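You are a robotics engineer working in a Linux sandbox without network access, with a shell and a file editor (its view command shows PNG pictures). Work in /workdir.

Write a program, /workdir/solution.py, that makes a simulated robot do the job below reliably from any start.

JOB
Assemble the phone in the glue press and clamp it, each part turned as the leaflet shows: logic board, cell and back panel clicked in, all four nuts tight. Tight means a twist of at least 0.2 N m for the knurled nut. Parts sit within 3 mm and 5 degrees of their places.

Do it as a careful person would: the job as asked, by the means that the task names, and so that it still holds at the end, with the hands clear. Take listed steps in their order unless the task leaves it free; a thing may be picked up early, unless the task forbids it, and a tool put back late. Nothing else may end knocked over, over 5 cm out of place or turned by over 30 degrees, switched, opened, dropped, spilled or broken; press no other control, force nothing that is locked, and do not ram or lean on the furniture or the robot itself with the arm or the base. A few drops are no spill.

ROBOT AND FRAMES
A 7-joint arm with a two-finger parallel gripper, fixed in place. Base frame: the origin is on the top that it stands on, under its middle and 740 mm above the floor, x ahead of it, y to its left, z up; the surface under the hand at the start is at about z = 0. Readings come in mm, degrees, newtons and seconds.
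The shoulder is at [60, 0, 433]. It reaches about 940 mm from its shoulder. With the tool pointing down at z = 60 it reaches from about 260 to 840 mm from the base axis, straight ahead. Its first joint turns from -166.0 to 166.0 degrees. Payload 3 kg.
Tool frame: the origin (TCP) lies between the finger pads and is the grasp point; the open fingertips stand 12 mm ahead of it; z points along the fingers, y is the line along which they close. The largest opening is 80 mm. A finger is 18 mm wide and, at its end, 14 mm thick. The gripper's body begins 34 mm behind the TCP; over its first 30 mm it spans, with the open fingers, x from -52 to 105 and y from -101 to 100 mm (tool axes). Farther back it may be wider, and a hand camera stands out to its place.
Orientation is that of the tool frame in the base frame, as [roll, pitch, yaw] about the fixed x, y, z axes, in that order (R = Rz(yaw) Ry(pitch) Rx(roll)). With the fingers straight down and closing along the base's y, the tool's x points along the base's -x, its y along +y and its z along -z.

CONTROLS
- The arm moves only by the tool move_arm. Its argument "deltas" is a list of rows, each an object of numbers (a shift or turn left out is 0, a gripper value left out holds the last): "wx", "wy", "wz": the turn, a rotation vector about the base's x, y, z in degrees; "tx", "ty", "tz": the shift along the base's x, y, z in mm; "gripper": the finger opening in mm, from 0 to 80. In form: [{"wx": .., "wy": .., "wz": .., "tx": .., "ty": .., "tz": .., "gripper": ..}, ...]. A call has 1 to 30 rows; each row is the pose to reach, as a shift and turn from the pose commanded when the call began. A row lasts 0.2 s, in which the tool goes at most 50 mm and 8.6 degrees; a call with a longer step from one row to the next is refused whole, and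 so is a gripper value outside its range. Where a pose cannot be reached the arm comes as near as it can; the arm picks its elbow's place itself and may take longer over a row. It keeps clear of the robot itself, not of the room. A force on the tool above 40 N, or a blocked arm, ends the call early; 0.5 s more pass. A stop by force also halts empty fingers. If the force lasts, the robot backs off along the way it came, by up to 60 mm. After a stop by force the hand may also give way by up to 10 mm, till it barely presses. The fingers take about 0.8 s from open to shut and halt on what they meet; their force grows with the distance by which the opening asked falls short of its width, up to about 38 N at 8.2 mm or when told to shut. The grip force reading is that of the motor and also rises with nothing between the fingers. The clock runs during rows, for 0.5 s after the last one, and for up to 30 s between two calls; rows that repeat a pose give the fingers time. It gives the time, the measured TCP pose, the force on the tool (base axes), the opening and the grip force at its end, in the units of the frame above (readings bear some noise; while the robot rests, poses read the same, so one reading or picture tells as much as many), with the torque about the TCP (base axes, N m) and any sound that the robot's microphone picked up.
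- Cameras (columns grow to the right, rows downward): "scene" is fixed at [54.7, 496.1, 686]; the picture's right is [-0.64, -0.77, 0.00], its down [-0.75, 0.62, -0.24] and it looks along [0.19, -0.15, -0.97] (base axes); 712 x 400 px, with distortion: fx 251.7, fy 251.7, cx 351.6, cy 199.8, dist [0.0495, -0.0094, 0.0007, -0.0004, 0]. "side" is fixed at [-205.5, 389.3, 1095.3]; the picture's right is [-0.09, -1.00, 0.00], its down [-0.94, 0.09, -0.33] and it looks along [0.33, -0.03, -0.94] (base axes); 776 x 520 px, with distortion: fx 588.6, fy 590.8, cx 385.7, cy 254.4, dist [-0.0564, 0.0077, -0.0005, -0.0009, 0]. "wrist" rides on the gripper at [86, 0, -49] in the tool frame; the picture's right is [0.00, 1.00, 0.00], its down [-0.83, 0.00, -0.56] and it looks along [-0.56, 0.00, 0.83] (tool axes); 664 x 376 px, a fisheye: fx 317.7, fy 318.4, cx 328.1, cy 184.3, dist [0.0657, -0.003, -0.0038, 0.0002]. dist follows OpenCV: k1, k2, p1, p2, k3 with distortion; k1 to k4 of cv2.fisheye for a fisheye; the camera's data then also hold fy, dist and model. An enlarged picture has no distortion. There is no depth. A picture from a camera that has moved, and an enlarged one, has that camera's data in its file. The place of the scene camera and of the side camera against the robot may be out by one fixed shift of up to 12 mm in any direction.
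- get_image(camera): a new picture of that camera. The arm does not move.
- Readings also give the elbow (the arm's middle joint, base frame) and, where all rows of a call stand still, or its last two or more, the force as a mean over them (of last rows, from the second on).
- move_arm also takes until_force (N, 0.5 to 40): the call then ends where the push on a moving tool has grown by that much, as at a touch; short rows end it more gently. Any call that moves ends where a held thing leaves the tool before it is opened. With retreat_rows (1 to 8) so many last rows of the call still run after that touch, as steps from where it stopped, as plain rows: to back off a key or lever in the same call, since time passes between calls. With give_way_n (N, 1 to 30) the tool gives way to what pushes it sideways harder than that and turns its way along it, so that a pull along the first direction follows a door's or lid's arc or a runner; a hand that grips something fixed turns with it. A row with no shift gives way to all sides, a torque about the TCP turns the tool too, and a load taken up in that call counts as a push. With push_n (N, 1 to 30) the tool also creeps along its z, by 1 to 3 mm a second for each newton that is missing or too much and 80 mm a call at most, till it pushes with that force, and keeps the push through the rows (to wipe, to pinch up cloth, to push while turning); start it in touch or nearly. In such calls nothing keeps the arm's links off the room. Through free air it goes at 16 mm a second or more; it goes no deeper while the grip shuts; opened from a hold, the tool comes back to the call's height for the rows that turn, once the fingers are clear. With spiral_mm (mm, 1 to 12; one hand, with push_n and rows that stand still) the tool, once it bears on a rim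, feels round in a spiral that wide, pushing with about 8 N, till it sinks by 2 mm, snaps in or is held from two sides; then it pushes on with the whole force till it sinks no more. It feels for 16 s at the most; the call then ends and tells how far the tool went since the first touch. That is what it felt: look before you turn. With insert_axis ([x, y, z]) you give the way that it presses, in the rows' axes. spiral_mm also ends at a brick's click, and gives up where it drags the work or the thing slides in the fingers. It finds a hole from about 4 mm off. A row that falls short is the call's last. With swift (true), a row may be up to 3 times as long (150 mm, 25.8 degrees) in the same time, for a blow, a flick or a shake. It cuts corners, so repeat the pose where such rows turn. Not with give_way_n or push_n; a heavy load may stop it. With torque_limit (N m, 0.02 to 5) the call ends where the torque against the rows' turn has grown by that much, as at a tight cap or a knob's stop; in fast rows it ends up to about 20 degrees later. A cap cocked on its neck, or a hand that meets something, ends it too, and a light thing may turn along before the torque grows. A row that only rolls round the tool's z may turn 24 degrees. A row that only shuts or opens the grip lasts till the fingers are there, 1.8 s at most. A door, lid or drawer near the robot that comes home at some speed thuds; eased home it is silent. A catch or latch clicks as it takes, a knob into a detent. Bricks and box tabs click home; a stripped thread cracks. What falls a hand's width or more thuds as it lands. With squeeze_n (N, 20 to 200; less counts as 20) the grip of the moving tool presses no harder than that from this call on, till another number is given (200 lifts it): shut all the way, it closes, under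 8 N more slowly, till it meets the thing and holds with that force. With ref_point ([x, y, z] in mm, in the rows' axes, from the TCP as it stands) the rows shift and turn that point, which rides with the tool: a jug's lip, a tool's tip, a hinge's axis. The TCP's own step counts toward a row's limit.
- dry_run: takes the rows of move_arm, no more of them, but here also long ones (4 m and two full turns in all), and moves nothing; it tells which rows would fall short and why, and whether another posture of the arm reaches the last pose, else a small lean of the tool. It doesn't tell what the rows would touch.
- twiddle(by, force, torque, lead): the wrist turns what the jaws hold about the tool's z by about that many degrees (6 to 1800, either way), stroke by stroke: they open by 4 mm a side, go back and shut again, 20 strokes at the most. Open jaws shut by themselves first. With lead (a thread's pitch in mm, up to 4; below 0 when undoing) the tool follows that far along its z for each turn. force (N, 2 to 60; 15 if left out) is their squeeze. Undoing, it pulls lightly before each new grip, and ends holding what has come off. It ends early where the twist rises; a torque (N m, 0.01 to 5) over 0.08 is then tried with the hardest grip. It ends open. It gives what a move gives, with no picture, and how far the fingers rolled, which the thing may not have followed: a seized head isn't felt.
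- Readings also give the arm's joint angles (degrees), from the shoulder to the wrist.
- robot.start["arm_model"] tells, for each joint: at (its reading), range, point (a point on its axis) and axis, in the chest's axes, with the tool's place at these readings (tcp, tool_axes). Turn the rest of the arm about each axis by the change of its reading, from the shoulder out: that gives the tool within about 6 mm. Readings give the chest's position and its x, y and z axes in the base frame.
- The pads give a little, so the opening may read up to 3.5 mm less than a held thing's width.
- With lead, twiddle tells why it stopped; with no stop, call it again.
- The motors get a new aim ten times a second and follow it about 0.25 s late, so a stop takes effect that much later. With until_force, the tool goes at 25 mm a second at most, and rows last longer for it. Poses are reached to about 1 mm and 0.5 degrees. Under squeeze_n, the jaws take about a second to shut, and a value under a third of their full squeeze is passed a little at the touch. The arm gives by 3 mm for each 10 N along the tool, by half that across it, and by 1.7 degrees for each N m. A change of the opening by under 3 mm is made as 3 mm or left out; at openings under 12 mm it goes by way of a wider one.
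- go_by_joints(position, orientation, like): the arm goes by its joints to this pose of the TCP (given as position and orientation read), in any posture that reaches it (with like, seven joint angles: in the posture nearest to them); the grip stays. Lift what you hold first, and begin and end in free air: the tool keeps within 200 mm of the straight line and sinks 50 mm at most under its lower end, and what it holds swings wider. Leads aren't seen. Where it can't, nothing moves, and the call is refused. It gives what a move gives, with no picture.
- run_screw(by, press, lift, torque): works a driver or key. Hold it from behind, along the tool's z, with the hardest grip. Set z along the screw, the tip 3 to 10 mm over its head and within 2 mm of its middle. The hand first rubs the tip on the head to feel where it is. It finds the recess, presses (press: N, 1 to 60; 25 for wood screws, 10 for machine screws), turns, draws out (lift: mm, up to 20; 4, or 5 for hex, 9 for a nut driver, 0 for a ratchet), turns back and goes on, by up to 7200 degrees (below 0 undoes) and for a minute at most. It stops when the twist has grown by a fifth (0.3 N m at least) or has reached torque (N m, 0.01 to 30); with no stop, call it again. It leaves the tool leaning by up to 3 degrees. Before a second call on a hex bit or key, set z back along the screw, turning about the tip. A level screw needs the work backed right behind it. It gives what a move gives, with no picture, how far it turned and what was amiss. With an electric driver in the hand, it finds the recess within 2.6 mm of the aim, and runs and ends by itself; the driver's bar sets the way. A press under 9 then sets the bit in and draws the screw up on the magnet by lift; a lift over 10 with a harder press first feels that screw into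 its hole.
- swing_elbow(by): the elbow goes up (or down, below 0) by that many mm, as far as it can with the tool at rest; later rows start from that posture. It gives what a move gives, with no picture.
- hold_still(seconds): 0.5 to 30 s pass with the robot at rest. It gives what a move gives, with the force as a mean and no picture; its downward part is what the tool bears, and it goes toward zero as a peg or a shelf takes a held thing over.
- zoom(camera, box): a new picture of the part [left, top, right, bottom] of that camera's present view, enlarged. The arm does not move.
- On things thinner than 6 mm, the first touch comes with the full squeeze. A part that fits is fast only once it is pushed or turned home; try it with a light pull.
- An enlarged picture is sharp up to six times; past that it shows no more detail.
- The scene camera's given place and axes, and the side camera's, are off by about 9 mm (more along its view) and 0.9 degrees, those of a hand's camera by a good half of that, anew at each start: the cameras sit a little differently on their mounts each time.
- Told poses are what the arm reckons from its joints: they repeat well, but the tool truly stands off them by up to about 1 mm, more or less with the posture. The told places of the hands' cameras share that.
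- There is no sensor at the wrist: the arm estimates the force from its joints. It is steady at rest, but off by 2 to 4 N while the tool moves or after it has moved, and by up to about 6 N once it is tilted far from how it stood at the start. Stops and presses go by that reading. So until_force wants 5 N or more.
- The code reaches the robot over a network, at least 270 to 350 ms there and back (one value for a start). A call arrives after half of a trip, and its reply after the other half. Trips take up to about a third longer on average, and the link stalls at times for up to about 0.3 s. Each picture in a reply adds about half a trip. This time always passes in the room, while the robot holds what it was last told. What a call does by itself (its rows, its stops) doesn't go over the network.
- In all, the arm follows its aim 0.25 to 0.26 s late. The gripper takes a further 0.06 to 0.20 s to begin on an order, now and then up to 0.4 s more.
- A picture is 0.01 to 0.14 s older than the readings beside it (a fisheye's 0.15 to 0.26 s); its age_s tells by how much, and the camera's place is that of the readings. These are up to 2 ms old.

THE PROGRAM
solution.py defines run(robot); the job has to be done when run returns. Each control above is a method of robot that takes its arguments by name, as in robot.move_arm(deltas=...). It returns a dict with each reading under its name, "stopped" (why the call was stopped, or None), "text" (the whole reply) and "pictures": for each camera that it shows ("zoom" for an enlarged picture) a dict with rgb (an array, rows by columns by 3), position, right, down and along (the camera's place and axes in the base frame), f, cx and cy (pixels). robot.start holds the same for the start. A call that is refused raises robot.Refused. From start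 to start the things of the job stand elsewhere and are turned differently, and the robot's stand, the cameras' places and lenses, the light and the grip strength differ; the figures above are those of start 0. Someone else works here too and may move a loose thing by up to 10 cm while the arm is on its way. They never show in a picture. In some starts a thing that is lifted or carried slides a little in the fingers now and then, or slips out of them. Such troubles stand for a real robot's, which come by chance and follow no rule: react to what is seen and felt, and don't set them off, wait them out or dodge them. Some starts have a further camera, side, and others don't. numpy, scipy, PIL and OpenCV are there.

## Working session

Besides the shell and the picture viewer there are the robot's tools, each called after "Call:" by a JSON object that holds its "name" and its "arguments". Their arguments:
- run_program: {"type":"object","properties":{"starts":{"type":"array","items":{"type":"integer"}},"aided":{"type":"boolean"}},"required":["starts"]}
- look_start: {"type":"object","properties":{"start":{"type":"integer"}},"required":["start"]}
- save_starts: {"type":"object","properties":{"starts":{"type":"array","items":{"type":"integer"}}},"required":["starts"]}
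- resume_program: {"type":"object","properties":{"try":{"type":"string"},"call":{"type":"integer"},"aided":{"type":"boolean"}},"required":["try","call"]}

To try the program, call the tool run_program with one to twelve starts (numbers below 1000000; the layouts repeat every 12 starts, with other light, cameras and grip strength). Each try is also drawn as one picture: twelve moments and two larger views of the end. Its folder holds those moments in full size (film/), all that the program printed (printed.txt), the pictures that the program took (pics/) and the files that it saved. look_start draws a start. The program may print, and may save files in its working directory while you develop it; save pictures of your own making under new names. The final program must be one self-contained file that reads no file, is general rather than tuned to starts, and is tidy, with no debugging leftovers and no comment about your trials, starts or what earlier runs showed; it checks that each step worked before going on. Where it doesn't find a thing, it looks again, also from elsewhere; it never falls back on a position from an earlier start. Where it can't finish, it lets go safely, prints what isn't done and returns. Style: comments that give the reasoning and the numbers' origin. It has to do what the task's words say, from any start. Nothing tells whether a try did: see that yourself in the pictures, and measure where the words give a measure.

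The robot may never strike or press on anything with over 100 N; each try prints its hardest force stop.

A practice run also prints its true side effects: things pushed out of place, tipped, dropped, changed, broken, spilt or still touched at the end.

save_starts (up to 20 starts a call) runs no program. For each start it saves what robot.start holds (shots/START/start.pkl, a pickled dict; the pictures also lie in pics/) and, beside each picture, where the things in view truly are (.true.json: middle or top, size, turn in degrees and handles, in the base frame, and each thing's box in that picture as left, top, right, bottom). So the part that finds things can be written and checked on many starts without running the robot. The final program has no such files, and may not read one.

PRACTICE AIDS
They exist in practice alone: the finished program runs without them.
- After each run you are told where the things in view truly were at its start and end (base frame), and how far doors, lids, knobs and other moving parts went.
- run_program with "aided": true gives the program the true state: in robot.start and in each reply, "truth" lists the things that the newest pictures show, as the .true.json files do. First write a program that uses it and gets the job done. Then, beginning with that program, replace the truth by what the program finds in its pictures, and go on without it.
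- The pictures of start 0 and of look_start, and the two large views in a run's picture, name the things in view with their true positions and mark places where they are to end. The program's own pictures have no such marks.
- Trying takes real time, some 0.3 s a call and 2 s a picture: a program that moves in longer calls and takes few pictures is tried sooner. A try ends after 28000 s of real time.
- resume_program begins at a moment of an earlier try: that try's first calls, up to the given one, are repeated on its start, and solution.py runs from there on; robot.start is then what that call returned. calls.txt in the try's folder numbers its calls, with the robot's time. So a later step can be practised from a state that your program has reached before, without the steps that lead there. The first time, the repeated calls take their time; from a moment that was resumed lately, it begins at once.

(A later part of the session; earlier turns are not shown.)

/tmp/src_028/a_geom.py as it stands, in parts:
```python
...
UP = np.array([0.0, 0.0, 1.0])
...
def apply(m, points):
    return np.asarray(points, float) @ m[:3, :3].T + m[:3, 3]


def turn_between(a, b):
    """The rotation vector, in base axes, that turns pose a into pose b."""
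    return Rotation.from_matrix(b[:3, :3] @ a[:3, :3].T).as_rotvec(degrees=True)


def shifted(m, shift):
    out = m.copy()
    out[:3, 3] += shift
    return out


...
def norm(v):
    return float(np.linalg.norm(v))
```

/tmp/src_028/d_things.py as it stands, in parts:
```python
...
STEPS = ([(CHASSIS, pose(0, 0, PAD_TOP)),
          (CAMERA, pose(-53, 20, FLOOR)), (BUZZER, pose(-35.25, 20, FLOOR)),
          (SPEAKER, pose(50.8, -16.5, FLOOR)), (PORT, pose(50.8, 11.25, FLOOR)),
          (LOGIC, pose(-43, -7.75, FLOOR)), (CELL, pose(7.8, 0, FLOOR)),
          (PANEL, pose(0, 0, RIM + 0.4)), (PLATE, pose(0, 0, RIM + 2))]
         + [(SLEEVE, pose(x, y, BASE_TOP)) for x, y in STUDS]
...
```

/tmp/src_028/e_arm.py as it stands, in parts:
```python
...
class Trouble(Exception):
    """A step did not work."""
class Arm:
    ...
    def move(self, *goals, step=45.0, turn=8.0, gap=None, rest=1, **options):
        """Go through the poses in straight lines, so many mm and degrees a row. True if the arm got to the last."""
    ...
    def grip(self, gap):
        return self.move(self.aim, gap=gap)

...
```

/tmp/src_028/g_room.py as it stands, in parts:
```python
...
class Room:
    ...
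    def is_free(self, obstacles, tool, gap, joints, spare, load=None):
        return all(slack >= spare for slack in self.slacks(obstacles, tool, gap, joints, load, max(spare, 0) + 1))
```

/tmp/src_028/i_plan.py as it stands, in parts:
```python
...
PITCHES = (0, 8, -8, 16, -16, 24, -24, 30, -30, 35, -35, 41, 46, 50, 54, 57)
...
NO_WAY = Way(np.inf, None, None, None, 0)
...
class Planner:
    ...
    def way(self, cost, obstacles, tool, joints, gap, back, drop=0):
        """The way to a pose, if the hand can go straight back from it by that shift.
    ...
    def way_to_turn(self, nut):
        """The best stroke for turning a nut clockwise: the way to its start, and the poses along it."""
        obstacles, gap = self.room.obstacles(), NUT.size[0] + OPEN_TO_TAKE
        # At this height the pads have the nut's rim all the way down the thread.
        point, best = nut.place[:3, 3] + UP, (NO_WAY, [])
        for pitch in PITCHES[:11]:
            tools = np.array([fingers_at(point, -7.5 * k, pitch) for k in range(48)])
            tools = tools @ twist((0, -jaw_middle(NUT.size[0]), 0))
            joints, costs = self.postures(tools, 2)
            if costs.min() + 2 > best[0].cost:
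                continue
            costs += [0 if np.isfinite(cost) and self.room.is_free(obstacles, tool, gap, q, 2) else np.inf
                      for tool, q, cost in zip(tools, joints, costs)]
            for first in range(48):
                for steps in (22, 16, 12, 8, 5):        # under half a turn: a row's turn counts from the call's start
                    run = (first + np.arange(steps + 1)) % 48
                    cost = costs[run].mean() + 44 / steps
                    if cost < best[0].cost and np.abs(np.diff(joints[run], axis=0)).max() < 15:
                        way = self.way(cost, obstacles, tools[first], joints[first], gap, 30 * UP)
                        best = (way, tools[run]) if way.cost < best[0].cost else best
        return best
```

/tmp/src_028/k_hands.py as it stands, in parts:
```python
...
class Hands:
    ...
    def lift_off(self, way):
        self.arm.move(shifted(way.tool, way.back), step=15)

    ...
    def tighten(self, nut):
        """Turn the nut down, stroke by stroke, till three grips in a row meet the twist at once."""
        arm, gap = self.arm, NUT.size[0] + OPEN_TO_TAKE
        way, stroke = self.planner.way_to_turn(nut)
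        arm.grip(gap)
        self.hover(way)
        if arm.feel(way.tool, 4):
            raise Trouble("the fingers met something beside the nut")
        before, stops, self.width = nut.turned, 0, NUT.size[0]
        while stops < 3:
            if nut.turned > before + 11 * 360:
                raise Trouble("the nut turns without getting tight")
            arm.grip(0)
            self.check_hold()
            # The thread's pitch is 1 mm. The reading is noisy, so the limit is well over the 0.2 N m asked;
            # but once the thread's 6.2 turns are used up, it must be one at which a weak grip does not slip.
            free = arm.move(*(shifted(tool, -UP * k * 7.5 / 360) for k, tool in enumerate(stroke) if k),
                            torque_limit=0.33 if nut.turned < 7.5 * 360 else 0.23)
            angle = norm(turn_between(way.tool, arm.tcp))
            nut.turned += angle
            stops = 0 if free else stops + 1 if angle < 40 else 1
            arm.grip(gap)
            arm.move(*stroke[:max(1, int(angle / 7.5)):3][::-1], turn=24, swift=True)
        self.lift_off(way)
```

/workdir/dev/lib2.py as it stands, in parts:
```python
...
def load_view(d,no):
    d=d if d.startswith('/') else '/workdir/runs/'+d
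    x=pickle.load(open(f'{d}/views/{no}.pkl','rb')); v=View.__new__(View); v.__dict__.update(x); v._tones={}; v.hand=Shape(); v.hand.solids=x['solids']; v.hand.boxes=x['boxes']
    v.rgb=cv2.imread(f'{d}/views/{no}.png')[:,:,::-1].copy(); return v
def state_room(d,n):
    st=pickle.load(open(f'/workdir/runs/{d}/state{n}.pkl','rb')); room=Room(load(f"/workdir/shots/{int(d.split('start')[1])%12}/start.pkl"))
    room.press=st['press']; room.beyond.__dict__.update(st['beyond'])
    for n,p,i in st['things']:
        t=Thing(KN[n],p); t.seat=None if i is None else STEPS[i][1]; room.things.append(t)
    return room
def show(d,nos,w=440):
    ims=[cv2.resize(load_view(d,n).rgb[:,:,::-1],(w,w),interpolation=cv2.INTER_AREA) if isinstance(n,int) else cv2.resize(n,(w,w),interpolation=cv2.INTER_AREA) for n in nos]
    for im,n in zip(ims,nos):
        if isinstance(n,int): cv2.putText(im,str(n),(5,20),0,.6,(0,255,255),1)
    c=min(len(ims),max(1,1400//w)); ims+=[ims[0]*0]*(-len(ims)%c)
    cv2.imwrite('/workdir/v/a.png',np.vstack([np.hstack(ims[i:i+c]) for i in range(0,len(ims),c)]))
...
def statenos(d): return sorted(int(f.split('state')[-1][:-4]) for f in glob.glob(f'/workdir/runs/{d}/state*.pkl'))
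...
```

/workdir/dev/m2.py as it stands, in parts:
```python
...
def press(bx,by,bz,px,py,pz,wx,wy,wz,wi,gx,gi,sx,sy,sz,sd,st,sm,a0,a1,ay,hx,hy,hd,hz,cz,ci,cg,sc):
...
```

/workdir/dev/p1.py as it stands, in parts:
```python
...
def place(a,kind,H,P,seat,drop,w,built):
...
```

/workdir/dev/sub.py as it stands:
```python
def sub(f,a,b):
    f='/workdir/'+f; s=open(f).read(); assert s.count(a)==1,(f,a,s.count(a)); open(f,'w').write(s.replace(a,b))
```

```bash
cd /workdir; cat > /tmp/e4.py <<'EOF'
exec(open('dev/sub.py').read())
p='src/i_plan.py'
sub(p,'''        point, best = nut.place[:3, 3] + UP, (NO_WAY, [])
        for pitch in PITCHES[:11]:''','''        point, best = apply(self.room.press @ nut.seat, UP), (NO_WAY, [])
        for pitch in sorted(range(-36, 50, 4), key=abs):''')
sub(p,"self.room.is_free(obstacles, tool, gap, q, 2) else np.inf\n","self.room.is_free(obstacles, tool, gap, q, 1.5) else np.inf\n")
sub(p,"for steps in (22, 16, 12, 8, 5):        #","for steps in (22, 16, 12, 8, 6, 5, 4, 3):       #")
p='src/k_hands.py'
sub(p,'''        while stops < 3:
''','''        while stops < (3 if nut.turned > 5.5 * 360 else 10):       # an early stop is likely to be noise
''')
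sub(p,'''            free = arm.move(*(shifted(tool, -UP * k * 7.5 / 360) for k, tool in enumerate(stroke) if k),
                            torque_limit=0.33 if nut.turned < 7.5 * 360 else 0.23)
            angle = norm(turn_between(way.tool, arm.tcp))
            nut.turned += angle
            stops = 0 if free else stops + 1 if angle < 40 else 1
            arm.grip(gap)
            arm.move(*stroke[:max(1, int(angle / 7.5)):3][::-1], turn=24, swift=True)
        self.lift_off(way)''','''            arm.move(*(shifted(tool, -UP * k * 7.5 / 360) for k, tool in enumerate(stroke) if k),
                     torque_limit=0.33 if nut.turned < 7.5 * 360 else 0.23)
            stopped, angle = "torque" in (arm.reply["stopped"] or ""), norm(turn_between(way.tool, arm.tcp))
            nut.turned += angle
            stops = 0 if not stopped else stops + 1 if angle < 40 else 1
            arm.grip(gap)
            arm.move(*stroke[:max(1, int(angle / 7.5)):3][::-1], turn=24, swift=True)
            if angle < 10 and not stopped:
                raise Trouble("the hand can't turn that way")
        nut.place = shifted(self.room.press @ nut.seat, -6.2 * UP)
        self.lift_off(way)''')
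EOF
python3 /tmp/e4.py; cat > dev/t19.py <<'EOF'
exec(open('/workdir/dev/lib2.py').read())
for s in sys.argv[1:]:
    d='028_start'+s; n=statenos(d); room=state_room(d,n[-1]); pl=Planner(room); line=''; t=time.time()
    for k in (-4,-3,-2,-1)*2:
        nut=[t for t in room.things if t.seat is STEPS[k][1]][0]; w,st=pl.way_to_turn(nut); nut.place=shifted(room.press@nut.seat,-6.2*UP)
        line+=' NONE' if w.tool is None else f' | {w.cost:.1f} p{np.degrees(np.arcsin(w.tool[2,0])):.0f} y{np.degrees(np.arctan2(-w.tool[0,1],w.tool[1,1])):.0f} n{len(st)-1}'
    print(s,line,f'{time.time()-t:.0f}s')
EOF
OMP_NUM_THREADS=1 python3 dev/t19.py 44 43 36 40; grep -h "torque grew" runs/028_start39/printed.txt | head -1; python3 - <<'EOF'
import re
print(open('/workdir/dev/hook.py').read().count('torque grew'))
EOF
```

```text
44  | 5.0 p24 y68 n22 | 7.8 p28 y7 n12 | 15.4 p44 y15 n6 | 4.0 p4 y45 n22 | 5.0 p24 y68 n22 | 7.8 p28 y7 n12 | 15.4 p44 y15 n6 | 4.0 p4 y45 n22 8s
43  | 3.1 p0 y38 n22 | 3.2 p0 y15 n22 | 6.4 p28 y7 n16 | 2.0 p0 y113 n22 | 3.1 p0 y38 n22 | 3.2 p0 y15 n22 | 6.4 p28 y7 n16 | 2.0 p0 y113 n22 5s
36  | 2.0 p0 y142 n22 | 2.0 p0 y172 n22 | 2.0 p0 y-113 n22 | 2.0 p0 y142 n22 | 2.0 p0 y142 n22 | 2.0 p0 y172 n22 | 2.0 p0 y-113 n22 | 2.0 p0 y142 n22 3s
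40  | 2.0 p0 y90 n22 | 2.0 p0 y90 n22 | 2.0 p0 y98 n22 | 2.0 p0 y83 n22 | 2.0 p0 y90 n22 | 2.0 p0 y90 n22 | 2.0 p0 y98 n22 | 2.0 p0 y83 n22 3s
1
```

```bash
cd /workdir; c() { sed 's/ (the readings.*the comma[a-z ]*//; s/along as the tool got//' | cut -c1-175; }; echo 43; awk '$1>=292 && $1<=330' runs/028_start43/log.txt | c; echo 37;  awk '$1>=232 && $1<=241' runs/028_start37/log.txt | c; echo 40; awk '$1>=152 && $1<=172' runs/028_start40/log.txt | c; echo 47; awk '$1>=664 && $1<=698' runs/028_start47/log.txt | c
```

```text
43
 293    562  measure -> True [293] [246.77 231.78  -1.05   0.16   0.19 -92.98] sup[0.67, 0.67, 0.66]/14 sure 0.67  
 293    562  way_to_take -> cost 4.2 lean 0 drop 0.0 q [ 49  43   0 157   0 -20  52] w 63.40 [ -1.  18.  14. 180.   0. -90.] 
 296    566  measure -> True [293, 296] [246.7  232.18  -0.55   0.14   0.92 -92.86] sup[0.63, 0.59, 0.58]/14 sure 0.63  
 298    570  measure -> True [293, 296, 298] [246.7  231.81  -1.18   0.79   0.23 -93.04] sup[0.54, 0.52, 0.45]/14 sure 0.53  
 298    570  way_to_take -> cost 4.9 lean 7 drop 0.0 q [ 35  41  10 156   5 -13  42] w 63.40 [  -1.   12.   15. -180.   -8.  -90.] 
 301    577  measure -> True [296, 298, 301] [246.68 232.83   3.78   4.3    1.38 -92.46] sup[0.41, 0.49, 0.48]/13 sure 0.51  
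 306    588  . move_arm    [257.9 233.5  21.4] [-0.8 -1.2  2.5] gap 70.60
 307    590  . move_arm    [258.  233.2  21.4] [-0.3 -0.7  1. ] gap 70.40
 307    590  settle -> True [0.69 0.07 1.92] [-0.58 -0.08  0.01] 
 308    592  ! grasp raised Trouble('the fingers met something beside it')
 308    592 ! take raised Trouble('the fingers met something beside it')
 310    595 take cell
 310    595  way_to_take -> cost 7.0 lean 4 drop 0.0 q [  42   42    5  159   -1  -19 -131] w 63.40 [  1.  -0.  15. 180.   8.  90.] 
 313    604  measure -> True [313] [243.22 225.56  -7.87  -0.58  -0.54 -93.  ] sup[0.59, 0.48, 0.58]/14 sure 0.59  
 313    604  way_to_take -> NONE w 0  
 313    604  way_to_take -> NONE w 0  
 317    613  measure -> False [315, 317] [243.22 225.56  -7.87  -0.58  -0.54 -93.  ] sup[0.33, 0.43, 0.4]/13 sure 0.21  
 317    613  measure -> False [317] [243.22 225.56  -7.87  -0.58  -0.54 -93.  ] sup[0.58, 0.43, 0.71]/12 sure 0.34  
 317    613 ! take raised Trouble('it is not where it was seen')
 319    620 seek cell [243.22 225.56  -7.87]
 323    624  locate -> [321, 323] [243. 226.  -6.] [245. 235.  17.] t4 merit 0.73 TRUE [245 236  18] t0 y-93 [8s]
 323    624 seek -> FOUND [245. 235.  17.] 4 TRUE [245 236  18] t0 y-93 sup[0.75, 0.92, 0.8]/26 sure 0.00 [8s]
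 323    624 take cell
 323    624  way_to_take -> cost 4.9 lean 20 drop 0.0 q [  50   35    4  149   65   16 -188] w 63.40 [  1.  -0.  16. 180.  16.  90.] 
 326    637  measure -> True [326] [244.3  235.48  15.26   0.25   0.05 -92.99] sup[0.85, 0.95, 0.96]/3 sure 0.94 TRUE [245 236  18] t0 y-93 
 328    640  measure -> True [326, 328] [244.12 235.61  15.77   0.19   0.25 -93.02] sup[0.84, 0.97, 0.92]/3 sure 0.96 TRUE [245 236  18] t0 y-93 
37
 232    443 . move_arm    [470.1 155.   35.7] [-1.8 -1.3  2.4] gap 0.00
 233    445 . move_arm    [470.2 155.   35.7] [-0.6 -1.3  0.2] gap 0.00
 233    445 touch -> 23.33 
 234    448 . move_arm    [470.5 154.9  35.7] [ 0.6 -0.5  4. ] gap 0.00
 235    451 ! move_arm   ['heard: snap'] [470.5 155.1  34.5] [-1.9 -1.9  2.3] gap 0.00
 236    452 clicks -> True 
 236    452 == done logic board in its place real 853 cpu 123
 236    452 take cell
 236    452  way_to_take -> cost 3.3 lean 8 drop 0.0 q [ 34  85   0  40   2  48 -10] w 52.80 [  0.   1.  15. 180.   8. 180.] 
 239    459  measure -> False [239] [722.85 444.03  16.24   0.57   0.37  41.98] sup[0.68, 0.68, 0.6]/13 sure 0.32  
 241    464  measure -> False [239, 241] [722.85 444.03  16.24   0.57   0.37  41.98] sup[0.44, 0.55, 0.56]/13 sure 0.30  
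 241    464  measure -> False [241] [722.85 444.03  16.24   0.57   0.37  41.98] sup[0.42, 0.68, 0.68]/13 sure 0.32  
 241    464 ! take raised Trouble('it is not where it was seen')
40
 153    310 . move_arm    [ 349.  -221.7   34.9] [2.1 1.6 2.2] gap 0.00
 154    311 . move_arm    [ 348.9 -221.6   34.9] [2.1 2.4 1.9] gap 0.00
 154    311 touch -> 22.24 
 155    313 stands_proud -> False 
 155    313 == done speaker in its place real 588 cpu 84
 155    313 take port board
 155    313  way_to_take -> cost 5.3 lean 1 drop 0.0 q [-26  52   0 106   1  22  42] w 17.10 [ -0.   0.  12. 180.   0. -90.] 
 159    322  measure -> True [159] [ 605.12 -265.72   13.92    7.51   -2.78 -158.83] sup[0.56, 0.66, 0.69]/13 sure 0.64  
 161    326  measure -> True [159, 161] [ 605.25 -264.93   16.08   -0.18   -0.08 -159.44] sup[0.71, 0.76, 0.74]/14 sure 0.73  
 164    336  settle -> False [ 0.23 -0.45 -0.28] [-0.04 -0.11  0.24] 
 166    340  grasp -> gap 16.30 17.10 33.40 
 166    340 put
 166    340  way_to_put -> cost 5.4 lean 0 drop 13.4 q [-40  38   0 149   0  -8  50] 
 170    344  measure_hold -> True [170] [-0.03 -4.73  4.44 -3.14  1.53  2.87] sup[0.35, 0.59]/2 sure 0.00
 170    344  way_to_put -> NONE 
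 170    344 set_aside
 170    344  way_to_put -> cost 0.3 lean 3 drop 0.0 q [-26  53   0 106  -8  20  54] 
 170    344  way_to_take -> cost 5.3 lean 0 drop 0.0 q [ -26   52    0  106    0   22 -137] w 17.10 [  0.   0.  12. 180.   0.  90.] [6s]
47
 666   1218  settle -> False [0.12 0.04 0.23] [-0.   -0.24  0.04] 
 667   1220  . move_arm    [453.3  60.   83.1] [-0.6 -0.9 -0.3] gap 23.90
 668   1221  . move_arm    [453.4  60.   83.1] [ 0.5 -0.2 -0.4] gap 23.90
 669   1223  way_to_put -> cost 5.4 lean 38 drop 0.0 q [   8   38    0  124    2   56 -179] 
 671   1224  measure_hold -> True [671] [ 0.81 -0.25 -0.26 -1.33 -2.5   0.03] sup[0.61, 0.7]/2 sure 0.00
 672   1224  measure_press -> True [647, 672] [ 446.29  119.74   -0.2  -134.91] sup[0.79]/1 sure 0.00 
 676   1231  settle -> False [ 0.12 -0.08  0.05] [-0.12 -0.02  0.08] 
 677   1233  . move_arm    [452.3  60.   83. ] [1.7 0.6 0.3] gap 23.90
 678   1234  . move_arm    [452.3  60.   83. ] [ 1.2  0.7 -0.3] gap 23.90
 679   1236  way_to_put -> cost 4.9 lean 35 drop 0.0 q [   8   36    0  127    2   52 -179] 
 681   1237  measure_hold -> True [681] [-7.09  4.87 -0.83 -0.06  0.13 -0.  ] sup[0.47, 0.62]/2 sure 0.00
 681   1237  way_to_put -> cost 4.9 lean 35 drop 0.0 q [   8   36    0  128    2   52 -179] 
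 683   1240  measure_hold -> True [683] [ 0.27 -0.14  0.43 -0.14 -0.46  0.  ] sup[0.72]/1 sure 0.00
 684   1240  measure_press -> True [647, 684] [ 446.3   119.85   -0.09 -134.85] sup[0.8]/1 sure 0.00 
 688   1246  settle -> False [0.05 0.1  0.1 ] [ 0.16 -0.21  0.06] 
 689   1248  . move_arm    [444.1  60.7  78.9] [-0.2  1.4 -1.6] gap 23.90
 690   1250  . move_arm    [444.1  60.6  78.9] [ 0.1  1.4 -1.5] gap 23.90
 690   1250  release [-0.4  -0.1   2.63 -0.01  0.26 -9.94]
 693   1253 inspect -> [693] None sup[0.17]/1 sure 0.04 
 697   1258 measure_press -> True [695, 697] [ 445.9   119.21   -0.18 -134.96] sup[0.94]/1 sure 0.00 
 697   1258 inspect -> [695, 697] None sup[0.2, 0.23]/2 sure 0.06 
```

```bash
cd /workdir; grep -h "survey" runs/028_start43/log.txt runs/028_start37/log.txt | cut -c1-330; cat > /tmp/s.py <<'EOF'
exec(open('/workdir/dev/lib2.py').read())
ims=[load_view(d,n).rgb[:,:,::-1] for d,n in [('028_start43',293),('028_start43',298),('028_start37',239),('028_start37',241),('028_start40',170),('028_start47',671),('028_start47',681),('028_start47',683)]]
print([i.shape for i in ims]); show('',ims,340)
EOF
python3 /tmp/s.py
```

```text
  36     66 survey -> [18, 20, 22, 24, 26, 28, 30, 32, 34, 36] [('back', 377, 192, 15, -93, 0), ('chas', 369, 43, 16, -93, 0), ('pres', 255, -460, 16, -105, 0), ('cell', 246, 236, 11, -93, 0), ('bar', 147, -390, 16, -105, 0), ('bar', 128, -457, 17, -105, 0), ('logi', 230, 162, 16, -92, 1), ('port', 278, 29, 15, -93, 0), ('spea',
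  34     64 survey -> [16, 18, 20, 22, 24, 26, 28, 30, 32, 34] [('back', 799, 332, 15, -138, 0), ('chas', 681, 226, 16, -138, 0), ('pres', 382, -112, 16, -135, 0), ('cell', 723, 444, 16, 42, 0), ('bar', 323, 3, 16, -135, 3), ('bar', 273, -47, 17, -135, 1), ('logi', 665, 406, 17, -137, 1), ('port', 606, 279, 16, -137, 0), ('spea'
[(664, 664, 3), (664, 664, 3), (664, 664, 3), (664, 664, 3), (664, 664, 3), (664, 664, 3), (664, 664, 3), (664, 664, 3)]
```

View /workdir/v/a.png

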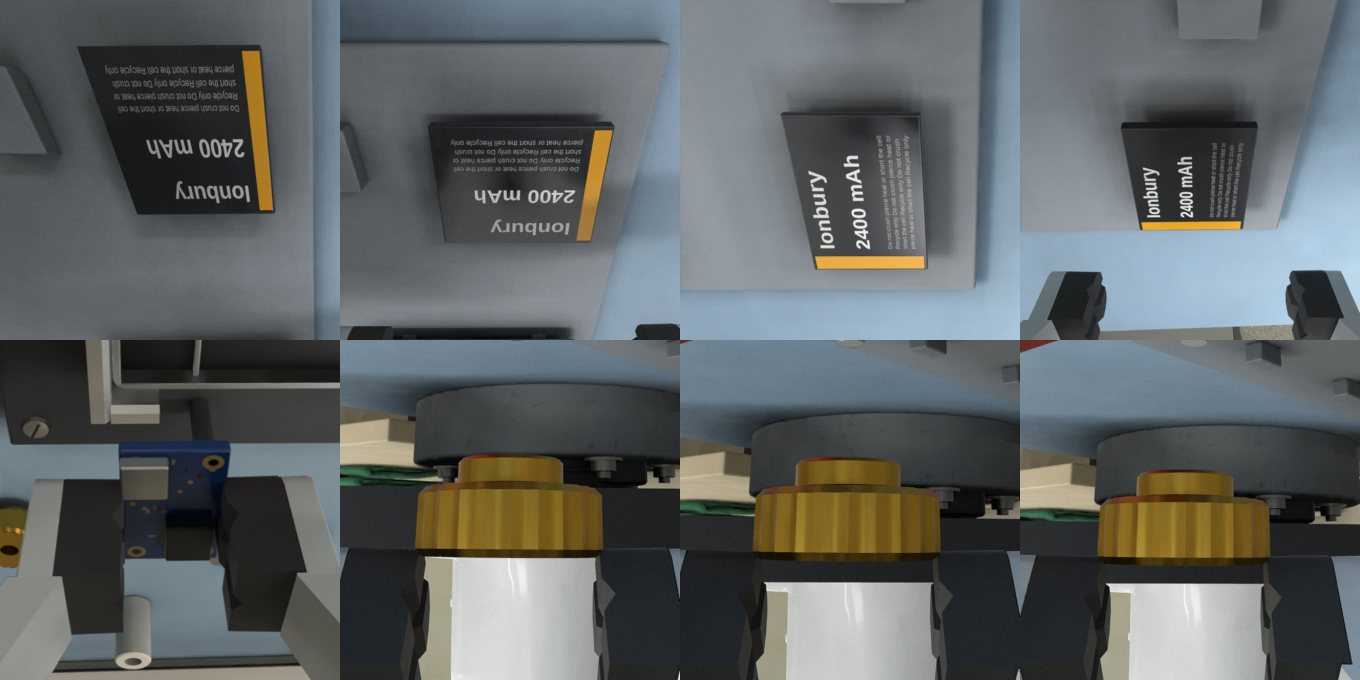

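```bash
cd /workdir; c() { sed 's/ (the readings.*the comma[a-z ]*//; s/along as the tool got//' | cut -c1-150; }; echo 47; awk '$1>=634 && $1<=668' runs/028_start47/log.txt | c | grep -v "measure_press\|settle"; echo 46;  awk '$1>=600 && $1<=680' runs/028_start46/log.txt | c | grep -v "measure_press\|settle" | awk '!/move_arm/ || ++n%2'
```

```text
47
 635   1165 inspect -> [635] [-0.1   1.01  0.52  0.04 -0.54 -3.88] sup[0.82]/1 sure 0.82 
 635   1165 == done nut in its place real 1676 cpu 196
 635   1165 take nut
 635   1165  way_to_take -> cost 10.9 lean 34 drop 0.0 q [  44   37    2  157   52   23 -199] w 25.65 [ -1.   1.  24. 180.  35. 150.] 
 638   1171  measure -> True [638] [ 182.71  142.39    1.      0.01   -0.15 -139.02] sup[0.66, 0.6, 0.57]/21 sure 0.66  
 640   1174  measure -> True [638, 640] [ 182.65  142.02    0.92   -0.35   -0.41 -139.02] sup[0.64, 0.64, 0.71]/21 sure 0.64  
 645   1188  grasp -> gap 23.90 25.65 37.00 
 645   1188 put
 645   1188  way_to_put -> cost 4.8 lean 35 drop 0.0 q [   8   36    0  127    2   52 -179] 
 649   1193  measure_hold -> True [649] [-1.31  1.13  0.05  1.58  2.62  0.04] sup[0.61, 0.69]/2 sure 0.00
 653   1201  . move_arm    [453.3  59.7  83.3] [ 0.3  2.1 -0.8] gap 23.90
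 654   1202  . move_arm    [453.4  59.7  83.3] [-0.2  2.3 -0.4] gap 23.90
 655   1204  way_to_put -> cost 5.4 lean 38 drop 0.0 q [   8   38    0  124    2   56 -179] 
 657   1205  measure_hold -> True [657] [-0.11  0.55 -0.02  0.11  0.06  0.  ] sup[0.63, 0.69]/2 sure 0.00
 667   1220  . move_arm    [453.3  60.   83.1] [-0.6 -0.9 -0.3] gap 23.90
 668   1221  . move_arm    [453.4  60.   83.1] [ 0.5 -0.2 -0.4] gap 23.90
46
 600   1121  way_to_put -> cost 0.4 lean 5 drop 0.0 q [-23  34   0 136  -1  15  -2] 
 602   1122  measure_hold -> True [602] [ 0.91  0.14  0.22 -0.38 -1.42  0.  ] sup[0.71]/1 sure 0.00
 612   1135  . move_arm    [ 490.2 -184.7   81.2] [ 0.3  0.2 -1. ] gap 24.30
 614   1138  way_to_put -> cost 0.3 lean 3 drop 0.0 q [-23  34   0 136   0  13  -3] 
 616   1139  measure_hold -> True [616] [-0.06 -0.21  0.14 -0.68 -2.19  0.01] sup[0.67, 0.69]/2 sure 0.00
 620   1146  . move_arm    [ 488.1 -185.4   81.1] [-0.6  1.8 -1.8] gap 24.30
 622   1149  way_to_put -> cost 0.1 lean 1 drop 0.0 q [-23  34   0 138   0   9 -13] 
 624   1150  measure_hold -> True [624] [-0.31  0.09 -0.35 -1.36 -3.73  0.04] sup[0.52, 0.67]/2 sure 0.00
 628   1157  . move_arm    [ 488.3 -185.5   81. ] [-1.   1.4  1.6] gap 24.10
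 630   1160  way_to_put -> cost 0.3 lean 3 drop 0.0 q [ -23   34    0  136    1   13 -174] 
 632   1164  measure_hold -> True [632] [ 0.31  0.62 -0.15 -0.67 -0.7   0.  ] sup[0.71]/1 sure 0.00
 644   1181  . move_arm    [ 490.4 -183.8   80.9] [-1.4 -0.2 -1.2] gap 24.10
 646   1184  way_to_put -> cost 0.3 lean 4 drop 0.0 q [-23  34   0 141   0   1  -4] 
 648   1189  measure_hold -> True [648] [-0.27 -0.93  0.32  0.    0.09  0.  ] sup[0.67, 0.59]/2 sure 0.00
 660   1207  . move_arm    [ 486.7 -186.8   80.8] [-1.4  0.3 -0.2] gap 24.10
 662   1210 ! put raised Trouble('it does not go into its seat')
 663   1212 put
 663   1212  way_to_put -> cost 0.3 lean 4 drop 0.0 q [ -23   34    0  136    2   14 -176] 
 667   1219  measure_hold -> True [667] [ 0.27  0.89 -0.02 -0.17 -0.1   0.  ] sup[0.72]/1 sure 0.00
 675   1231  . move_arm    [ 489.8 -185.6   73.8] [-1.  3.  0.] gap 24.10
 676   1232  release [ -0.29   0.41   0.52  -0.22   0.05 170.23]
 679   1235 inspect -> [679] [-1.47  0.93  0.76 -0.07  0.01  0.35] sup[0.77]/1 sure 0.77 
 679   1235 == done nut in its place real 1790 cpu 170
 679   1235 take nut
 679   1235  way_to_take -> cost 2.0 lean 0 drop 0.0 q [ -12   40    0  154    0  -14 -124] w 25.65 [  0.   0.  21. 180.   0. 110.] 
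```

```bash
cd /workdir && python3 dev/build.py && wc -l src/*.py solution.py && cat dev/build.py && ls dev runs | head -120
```

```text
    70 src/a_geom.py
   234 src/b_shape.py
    78 src/c_fit.py
   162 src/d_things.py
   131 src/e_arm.py
   202 src/f_find.py
   127 src/f_stray.py
   190 src/g_room.py
   140 src/h_pilot.py
   271 src/i_plan.py
   238 src/j_scout.py
   341 src/k_hands.py
    87 src/l_job.py
  2295 solution.py
  4566 total
import glob,sys
src=[open(f).read().rstrip('\n') for f in sorted(glob.glob('/workdir/src/*.py'))]
txt=src[0]
for s in src[1:]: txt+='\n\n\n'+s.lstrip('\n')
for f in sys.argv[1:]: txt+='\n\n\n'+open(f).read()
open('/workdir/solution.py','w').write(txt.rstrip('\n')+'\n')
compile(txt,'s','exec')
dev:
build.py
cal.pkl
drop.py
dsum.py
hook.py
lib.py
lib2.py
m1.py
m2.py
m3.py
m4.py
m5.py
m6.py
m7.py
meas.py
mont.py
names.py
p1.py
p2.py
p3.py
press.pkl
resume.txt
s1.py
sub.py
sum.py
t1.py
t10.py
t11.py
t12.py
t13.py
t14.py
t15.py
t16.py
t17.py
t18.py
t19.py
t2.py
t3.py
t4.py
t5.py
t6.py
t7.py
t8.py
t9.py
tq.py
x1.py
x2.py
x3.py
x4.py
x5.py
x6.py
xlib.py

runs:
002_start1
003_start9
004_start1
005_start13
006_start13
007_start13
007_start25
008_start8
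009_start11
010_start11
011_start11
012_start11
013_start11
014_start11
015_start11
016_start0
016_start7
016_start8
017_start0
017_start1
017_start10
017_start11
017_start2
017_start3
017_start4
017_start5
017_start6
017_start7
017_start8
017_start9
018_start10
018_start7
019_start10
020_start10
020_start11
022_start0
022_start5
022_start6
022_start8
023_start5
024_start8
025_start11
025_start3
025_start4
025_start5
025_start7
025_start8
025_start9
026_start1
026_start13
026_start2
026_start22
026_start4
026_start8
027_start8
028_start36
028_start37
028_start38
028_start39
028_start40
028_start41
028_start42
028_start43
028_start44
028_start45
```

```bash
cd /workdir && cat src/j_scout.py
```

```text
# ----------------------------------------------------------------------------
# Finding out where everything is.
# ----------------------------------------------------------------------------


class Scout:
    def __init__(self, pilot):
        self.pilot, self.arm, self.room = pilot, pilot.arm, pilot.room
        self.last_seen = None   # the pose that a missing thing had
        self.overview = []      # the newest pictures of the whole table

    def press_from_above(self, spots):
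        """A picture of the press and its pose in it, looked for round each spot in turn."""
        for spot in spots:
            if not self.pilot.go_to_see(spot, 440):
                continue
            for _, guess in search(PRESS, self.pilot.look(spot, 560), spot, 560, 0, 2):
                view = self.pilot.look(guess[:3, 3], 320)
                place, support = find_press(view, guess[:3, 3], 320)
                if support > 0.45:
                    # The arrow is the only light patch on the dark base.
                    ends = [apply(place, at_height(patch_points(rect(5, 8, x)), BASE_TOP)) for x in (-77, 77)]
                    light = [sample(view.rgb, view.project(end)).mean() for end in ends]
                    return view, place @ pose(yaw=180 * (light[1] > light[0]))
        raise Trouble("the press was not found")

    def leaflet_from_above(self):
        """A picture of the leaflet and its pose. It is the one tall thing on the table."""
        press = self.room.press
        for x in (0, 100, -100):
            middle = apply(press, (x, 270, 135))
            if self.pilot.go_to_see(middle, 440, 15, cost=lambda tool: (inv(press) @ tool @ MOUNT)[1, 3] / 100):
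                view = self.pilot.look(middle, 700)
                score, place = find_leaflet(view, press)
                if score > 0.4:
                    return view, place
        raise Trouble("the leaflet was not found")

    def calibrate_camera(self):
        """Look at the press from four sides: where it seems to move, the camera is off on its mount."""
        views, places, tried = [], [], []

        def sameness(tool):
            return max((tool[:2, 0] @ other[:2, 0] for other in tried), default=0) * 6

        for distance, slant in ((260, 15), (200, 15), (220, 30), (200, 15)) * 2:
            middle = apply(self.room.press, (0, 0, 20))
            if len(views) < 4 and self.pilot.go_to_see(middle, distance, slant, (0,), sameness):
                tried.append(self.arm.tcp)
                view = self.pilot.look(middle, 230)
                place, support = find_press(view, middle, 260)
                if support > 0.78:
                    views.append(view)
                    places.append(place @ pose(yaw=180 * (place[:2, 0] @ self.room.press[:2, 0] < 0)))
                    self.arm.fix, press, _ = calibrate(views, places)
                    self.room.set_press(pose(*press[:3, 3], yaw_of(press)))
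        if len(views) < 2:
            raise Trouble("the wrist camera does not show the press clearly")

    def survey(self, pictures):
        """Find the press, the leaflet and all the parts. The start's pictures only tell where to look first."""
        hints = sorted((hit for picture in pictures for hit in search(PRESS, View(picture), (300, 0), 1800, 0, 2)),
                       key=lambda hit: -hit[0])
        view, press = self.press_from_above([place[:3, 3] for _, place in hints[:3]] + [
            apply(pose(yaw=yaw), (450, 0, 0)) for yaw in (0, 40, -40, 80, -80, 120, -120)])
        self.arm.fix, press, _ = calibrate([view], [press])
        self.room.set_press(pose(*press[:2, 3], 0, yaw_of(press)))
        view, leaflet = self.leaflet_from_above()
        self.room.set_leaflet(leaflet, 20)
        self.calibrate_camera()
        self.scan(0)
        view.camera = view.told @ self.arm.fix
        leaflet, support = fit(LEAFLET, leaflet, [view] + self.overview, (6, 6, 0.5, 0.2, 0.2, 1.5), self.room.stand)
        self.room.set_leaflet(leaflet, 4 if support > 0.6 else 10)
        for kind in KINDS:
            # Of the turns that look alike, take the one that is laid out as it is to be built in.
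            self.room.things += [Thing(kind, kind.likest(place, self.room.press)) for place in self.take_stock(kind)]

    def scan(self, attempt):
        """Pictures of the table, which is 1300 x 830 mm with the press near its middle; each attempt from elsewhere."""
        columns = (-400, -200, 0, 200, 400) if attempt % 2 == 0 else (-500, -300, -100, 100, 300, 500)
        rows = (190, -80) if attempt % 2 == 0 else (260, 30, -200)
        self.overview = []
        for k, x in enumerate(columns):
            for y in rows[::(-1) ** k]:
                spot = apply(self.room.press, (x, y, 10))
                if self.pilot.go_to_see(spot, 330, 15 * min(attempt, 2), (15, 30)):
                    self.overview.append(self.pilot.look(spot, 430))

    def take_stock(self, kind):
        """The places of the things of a kind that the overview shows as laid out, and that are not yet known."""
        others = self.room.screen()

        def doubt(place):
            middle = apply(place, kind.middle)
            if any(norm((middle - thing.middle)[:2]) < 0.6 * min(kind.size[:2]) for thing in self.room.of(kind)):
                return 0
            return 0.6 if 0 < others.heights(middle[None])[0] < 100 else 1      # it may be a detail of another thing

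        return sightings(kind, self.overview, self.room.walls(), doubt)

    def miss(self, thing):
        self.room.things.remove(thing)
        self.last_seen = thing.place

    def seek(self, kind):
        """Find a missing thing: where it was, then farther and farther round there, then on the whole table."""
        room, last, self.last_seen, refuted = self.room, self.last_seen, None, []

        def is_at(point):
            if any(norm(point - other) < 12 for other in refuted):
                return False
            views = self.views_of(point, 200, 2.4 * kind.radius + 60)
            place, worth = self.locate(kind, point, views)
            if worth > 0.3:
                room.things.append(Thing(kind, kind.likest(place, room.press if last is None else last), True))
            elif worth < 0.15:
                refuted.append(point)
            return worth > 0.3

        if last is not None:
            near = apply(last, kind.middle)
            near[2] = min(near[2], room.screen().heights(near[None])[0] + RAIL_TOP, STUD_TOP)
            if is_at(near):
                return
            for field in (240, 330, 440):
                if any(map(is_at, self.leads(kind, self.views_of(np.r_[near[:2], 10], field + 20, field)))):
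                    return
        for attempt in range(3):
            self.scan(attempt)
            if (any(is_at(apply(place, kind.middle)) for place in self.take_stock(kind))
                    or any(map(is_at, self.leads(kind, self.overview)))):
                return
        raise Trouble(f"no {kind.name} was found")

    def locate(self, kind, point, views):
        views = [view for view in views if view.inside(view.project(point), 10)]
        if not views:
            return None, 0
        return locate(kind, point, 20 + kind.radius / 4, views, self.room.screen(), self.room.known())

    def leads(self, kind, views):
        """The few points at which wide pictures most likely show a missing thing."""
        known, points, found = self.room.known(), [], []
        for _, point in sorted((hit for view in views for hit in suspects(kind, view, known, RAIL_TOP)),
                               key=lambda hit: -hit[0]):
            if len(points) < 4 + 2 * len(views) and all(norm(point - other) > 12 for other in points):
                points.append(point)
                found.append(self.locate(kind, point, views))
        return [apply(place, kind.middle) for place, worth in sorted(found, key=lambda f: -f[1])[:4] if worth > 0.08]

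    def views_of(self, point, distance, field):
        """Pictures of the point along two lines of sight, with little turning of the hand."""
        views = []

        def cost(tool):
            sight = unit((tool @ MOUNT)[:3, 3] - point)
            return (norm(turn_between(tool, self.arm.tcp)) / 20 + self.pilot.dice.random() / 2
                    + 4 * any(unit(view.eye - point) @ sight > 0.93 for view in views))

        for slant in (15, 30):
            if self.pilot.go_to_see(point, distance, slant, cost=cost):
                views.append(self.pilot.look(point, field))
        return views

    def measure(self, thing, views):
        """Update a loose thing's pose from close pictures. False if they, or the newest, do not show it."""
        kind, screen = thing.kind, self.room.screen(thing)
        newest, views = views[-1:], showing(views, apply(thing.place, UP * kind.top), screen)
        if not views:
            return False
        place, sure = (judge(kind, thing.place, views, screen, (2, 2, 2, 4, 4, 4), 4) if thing.stray else
                       examine(kind, thing.place, views, screen, 0.7 if kind.period else 0.83))
        flat = kind.levelled(place)
        if norm(turn_between(flat, place)) < 3:
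            # It lies flat, so at one of the known levels.
            levels = np.r_[self.room.press[2, 3] + np.array([0, TRAY_TOP, RAIL_TOP]), screen.heights(apply(flat, kind.skin))]
            rises = levels - kind.lowest(flat)
            own = np.abs(flat[2, :3])
            flat = judge(kind, shifted(flat, UP * rises[np.abs(rises).argmin()]), views, screen,
                         np.r_[2 - 1.6 * own, 0.3 + 1.7 * own], 4)
            place, sure = flat if flat[1] > sure - 0.08 else (place, sure)
        if sure < (0.33 if thing.stray else 0.45) or fit(kind.shape, place, newest, (0.3,) * 6, screen, tries=1)[1] < 0.35:
            return False
        thing.place = place if kind.period else place @ pose(yaw=yaw_of(inv(place) @ thing.place))
        return True

    def measure_press(self, views, inside):
        """Update the press's pose from close pictures, with `inside` by the chassis in it. False if unclear."""
        room = self.room
        chassis = room.of(CHASSIS)[0] if inside else None
        shape, seat = (CHASSIS.shape, chassis.seat) if inside else (PRESS.shape, np.eye(4))
        place, support = fit(shape, room.press @ seat, views, (1, 1, 0.5, 0.1, 0.1, 0.4),
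                             room.screen(chassis or PRESS), 0.7, 4)
        if support > 0.45:
            room.set_press(pose(*(place @ inv(seat))[:3, 3], yaw_of(place)))
        return support > 0.45

    def find_press_again(self):
        _, place = self.press_from_above([self.room.press[:3, 3]])
        self.room.set_press(pose(*place[:2, 3], self.room.press[2, 3], yaw_of(place)))

    def measure_hold(self):
        """Update how the held thing sits in the fingers."""
        pilot, kind = self.pilot, self.pilot.held.kind
        grip = self.arm.tcp @ twist((0, 0, TIP - 2))
        place = self.arm.tcp @ pilot.hold
        shape = Shape().add(kind.shape, inv(grip) @ place)
        view = self.arm.look(apply(place, kind.middle), 2.4 * kind.radius + 16)
        best = fit(shape, grip, [view], (0.5, 1, 0.25, 1, 1, 1.5), None, 0.7, 3)
        if best[1] < 0.7:
            # It has slid: the pads leave it free only to shift in their plane and to pivot.
            slid = fit(shape, grip, [view], (4, 0.5, 3, 1, 12, 1.5), None, 0.75, 24)
            best = slid if slid[1] > best[1] + 0.08 else best
        if best[1] > 0.35:
            hold = inv(self.arm.tcp) @ best[0] @ inv(grip) @ place
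            pilot.hold = hold if kind.period else hold @ pose(yaw=yaw_of(inv(hold) @ pilot.hold))
        return best[1] > 0.35

    def tie_heights(self, rise):
        """The fingertips found the press that much higher than the pictures did: so is the camera, then."""
        self.arm.fix = twist(MOUNT[2, :3] * -rise) @ self.arm.fix
        self.room.set_press(shifted(self.room.press, UP * rise))

    def bare_spots(self, thing):
        """Spots on the table, well within its edges, with room for the thing and the hand; the best first."""
        room, radius, found = self.room, thing.kind.radius, []
        grid = apply(room.press, np.dstack(np.meshgrid(np.arange(-590, 590, 4), np.arange(-320, 400, 4), [0])))
        spots, bare = grid[::4, ::4].reshape(-1, 3), 4 * bareness(self.overview, grid)[::4, ::4].ravel()
        reach = np.linalg.norm(spots[:, :2] - room.chain.shoulder[:2], axis=1)
        space = np.min([bare, room.screen(thing).distance(spots + 10 * UP, 200) - 20,
                        room.walls().distance(spots + 70 * UP, 200) - 70], axis=0) - radius
        costs = (np.abs(reach - 480) / 100 - np.minimum(space, 60) / 30
                 + np.linalg.norm(spots - self.arm.tcp[:3, 3], axis=1) / 300)
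        for k in np.argsort(costs):
            if space[k] > 2 and 280 < reach[k] < 740 and all(norm(spots[k] - spot) > 55 for spot in found):
                found.append(spots[k])
        return found[:12]
```

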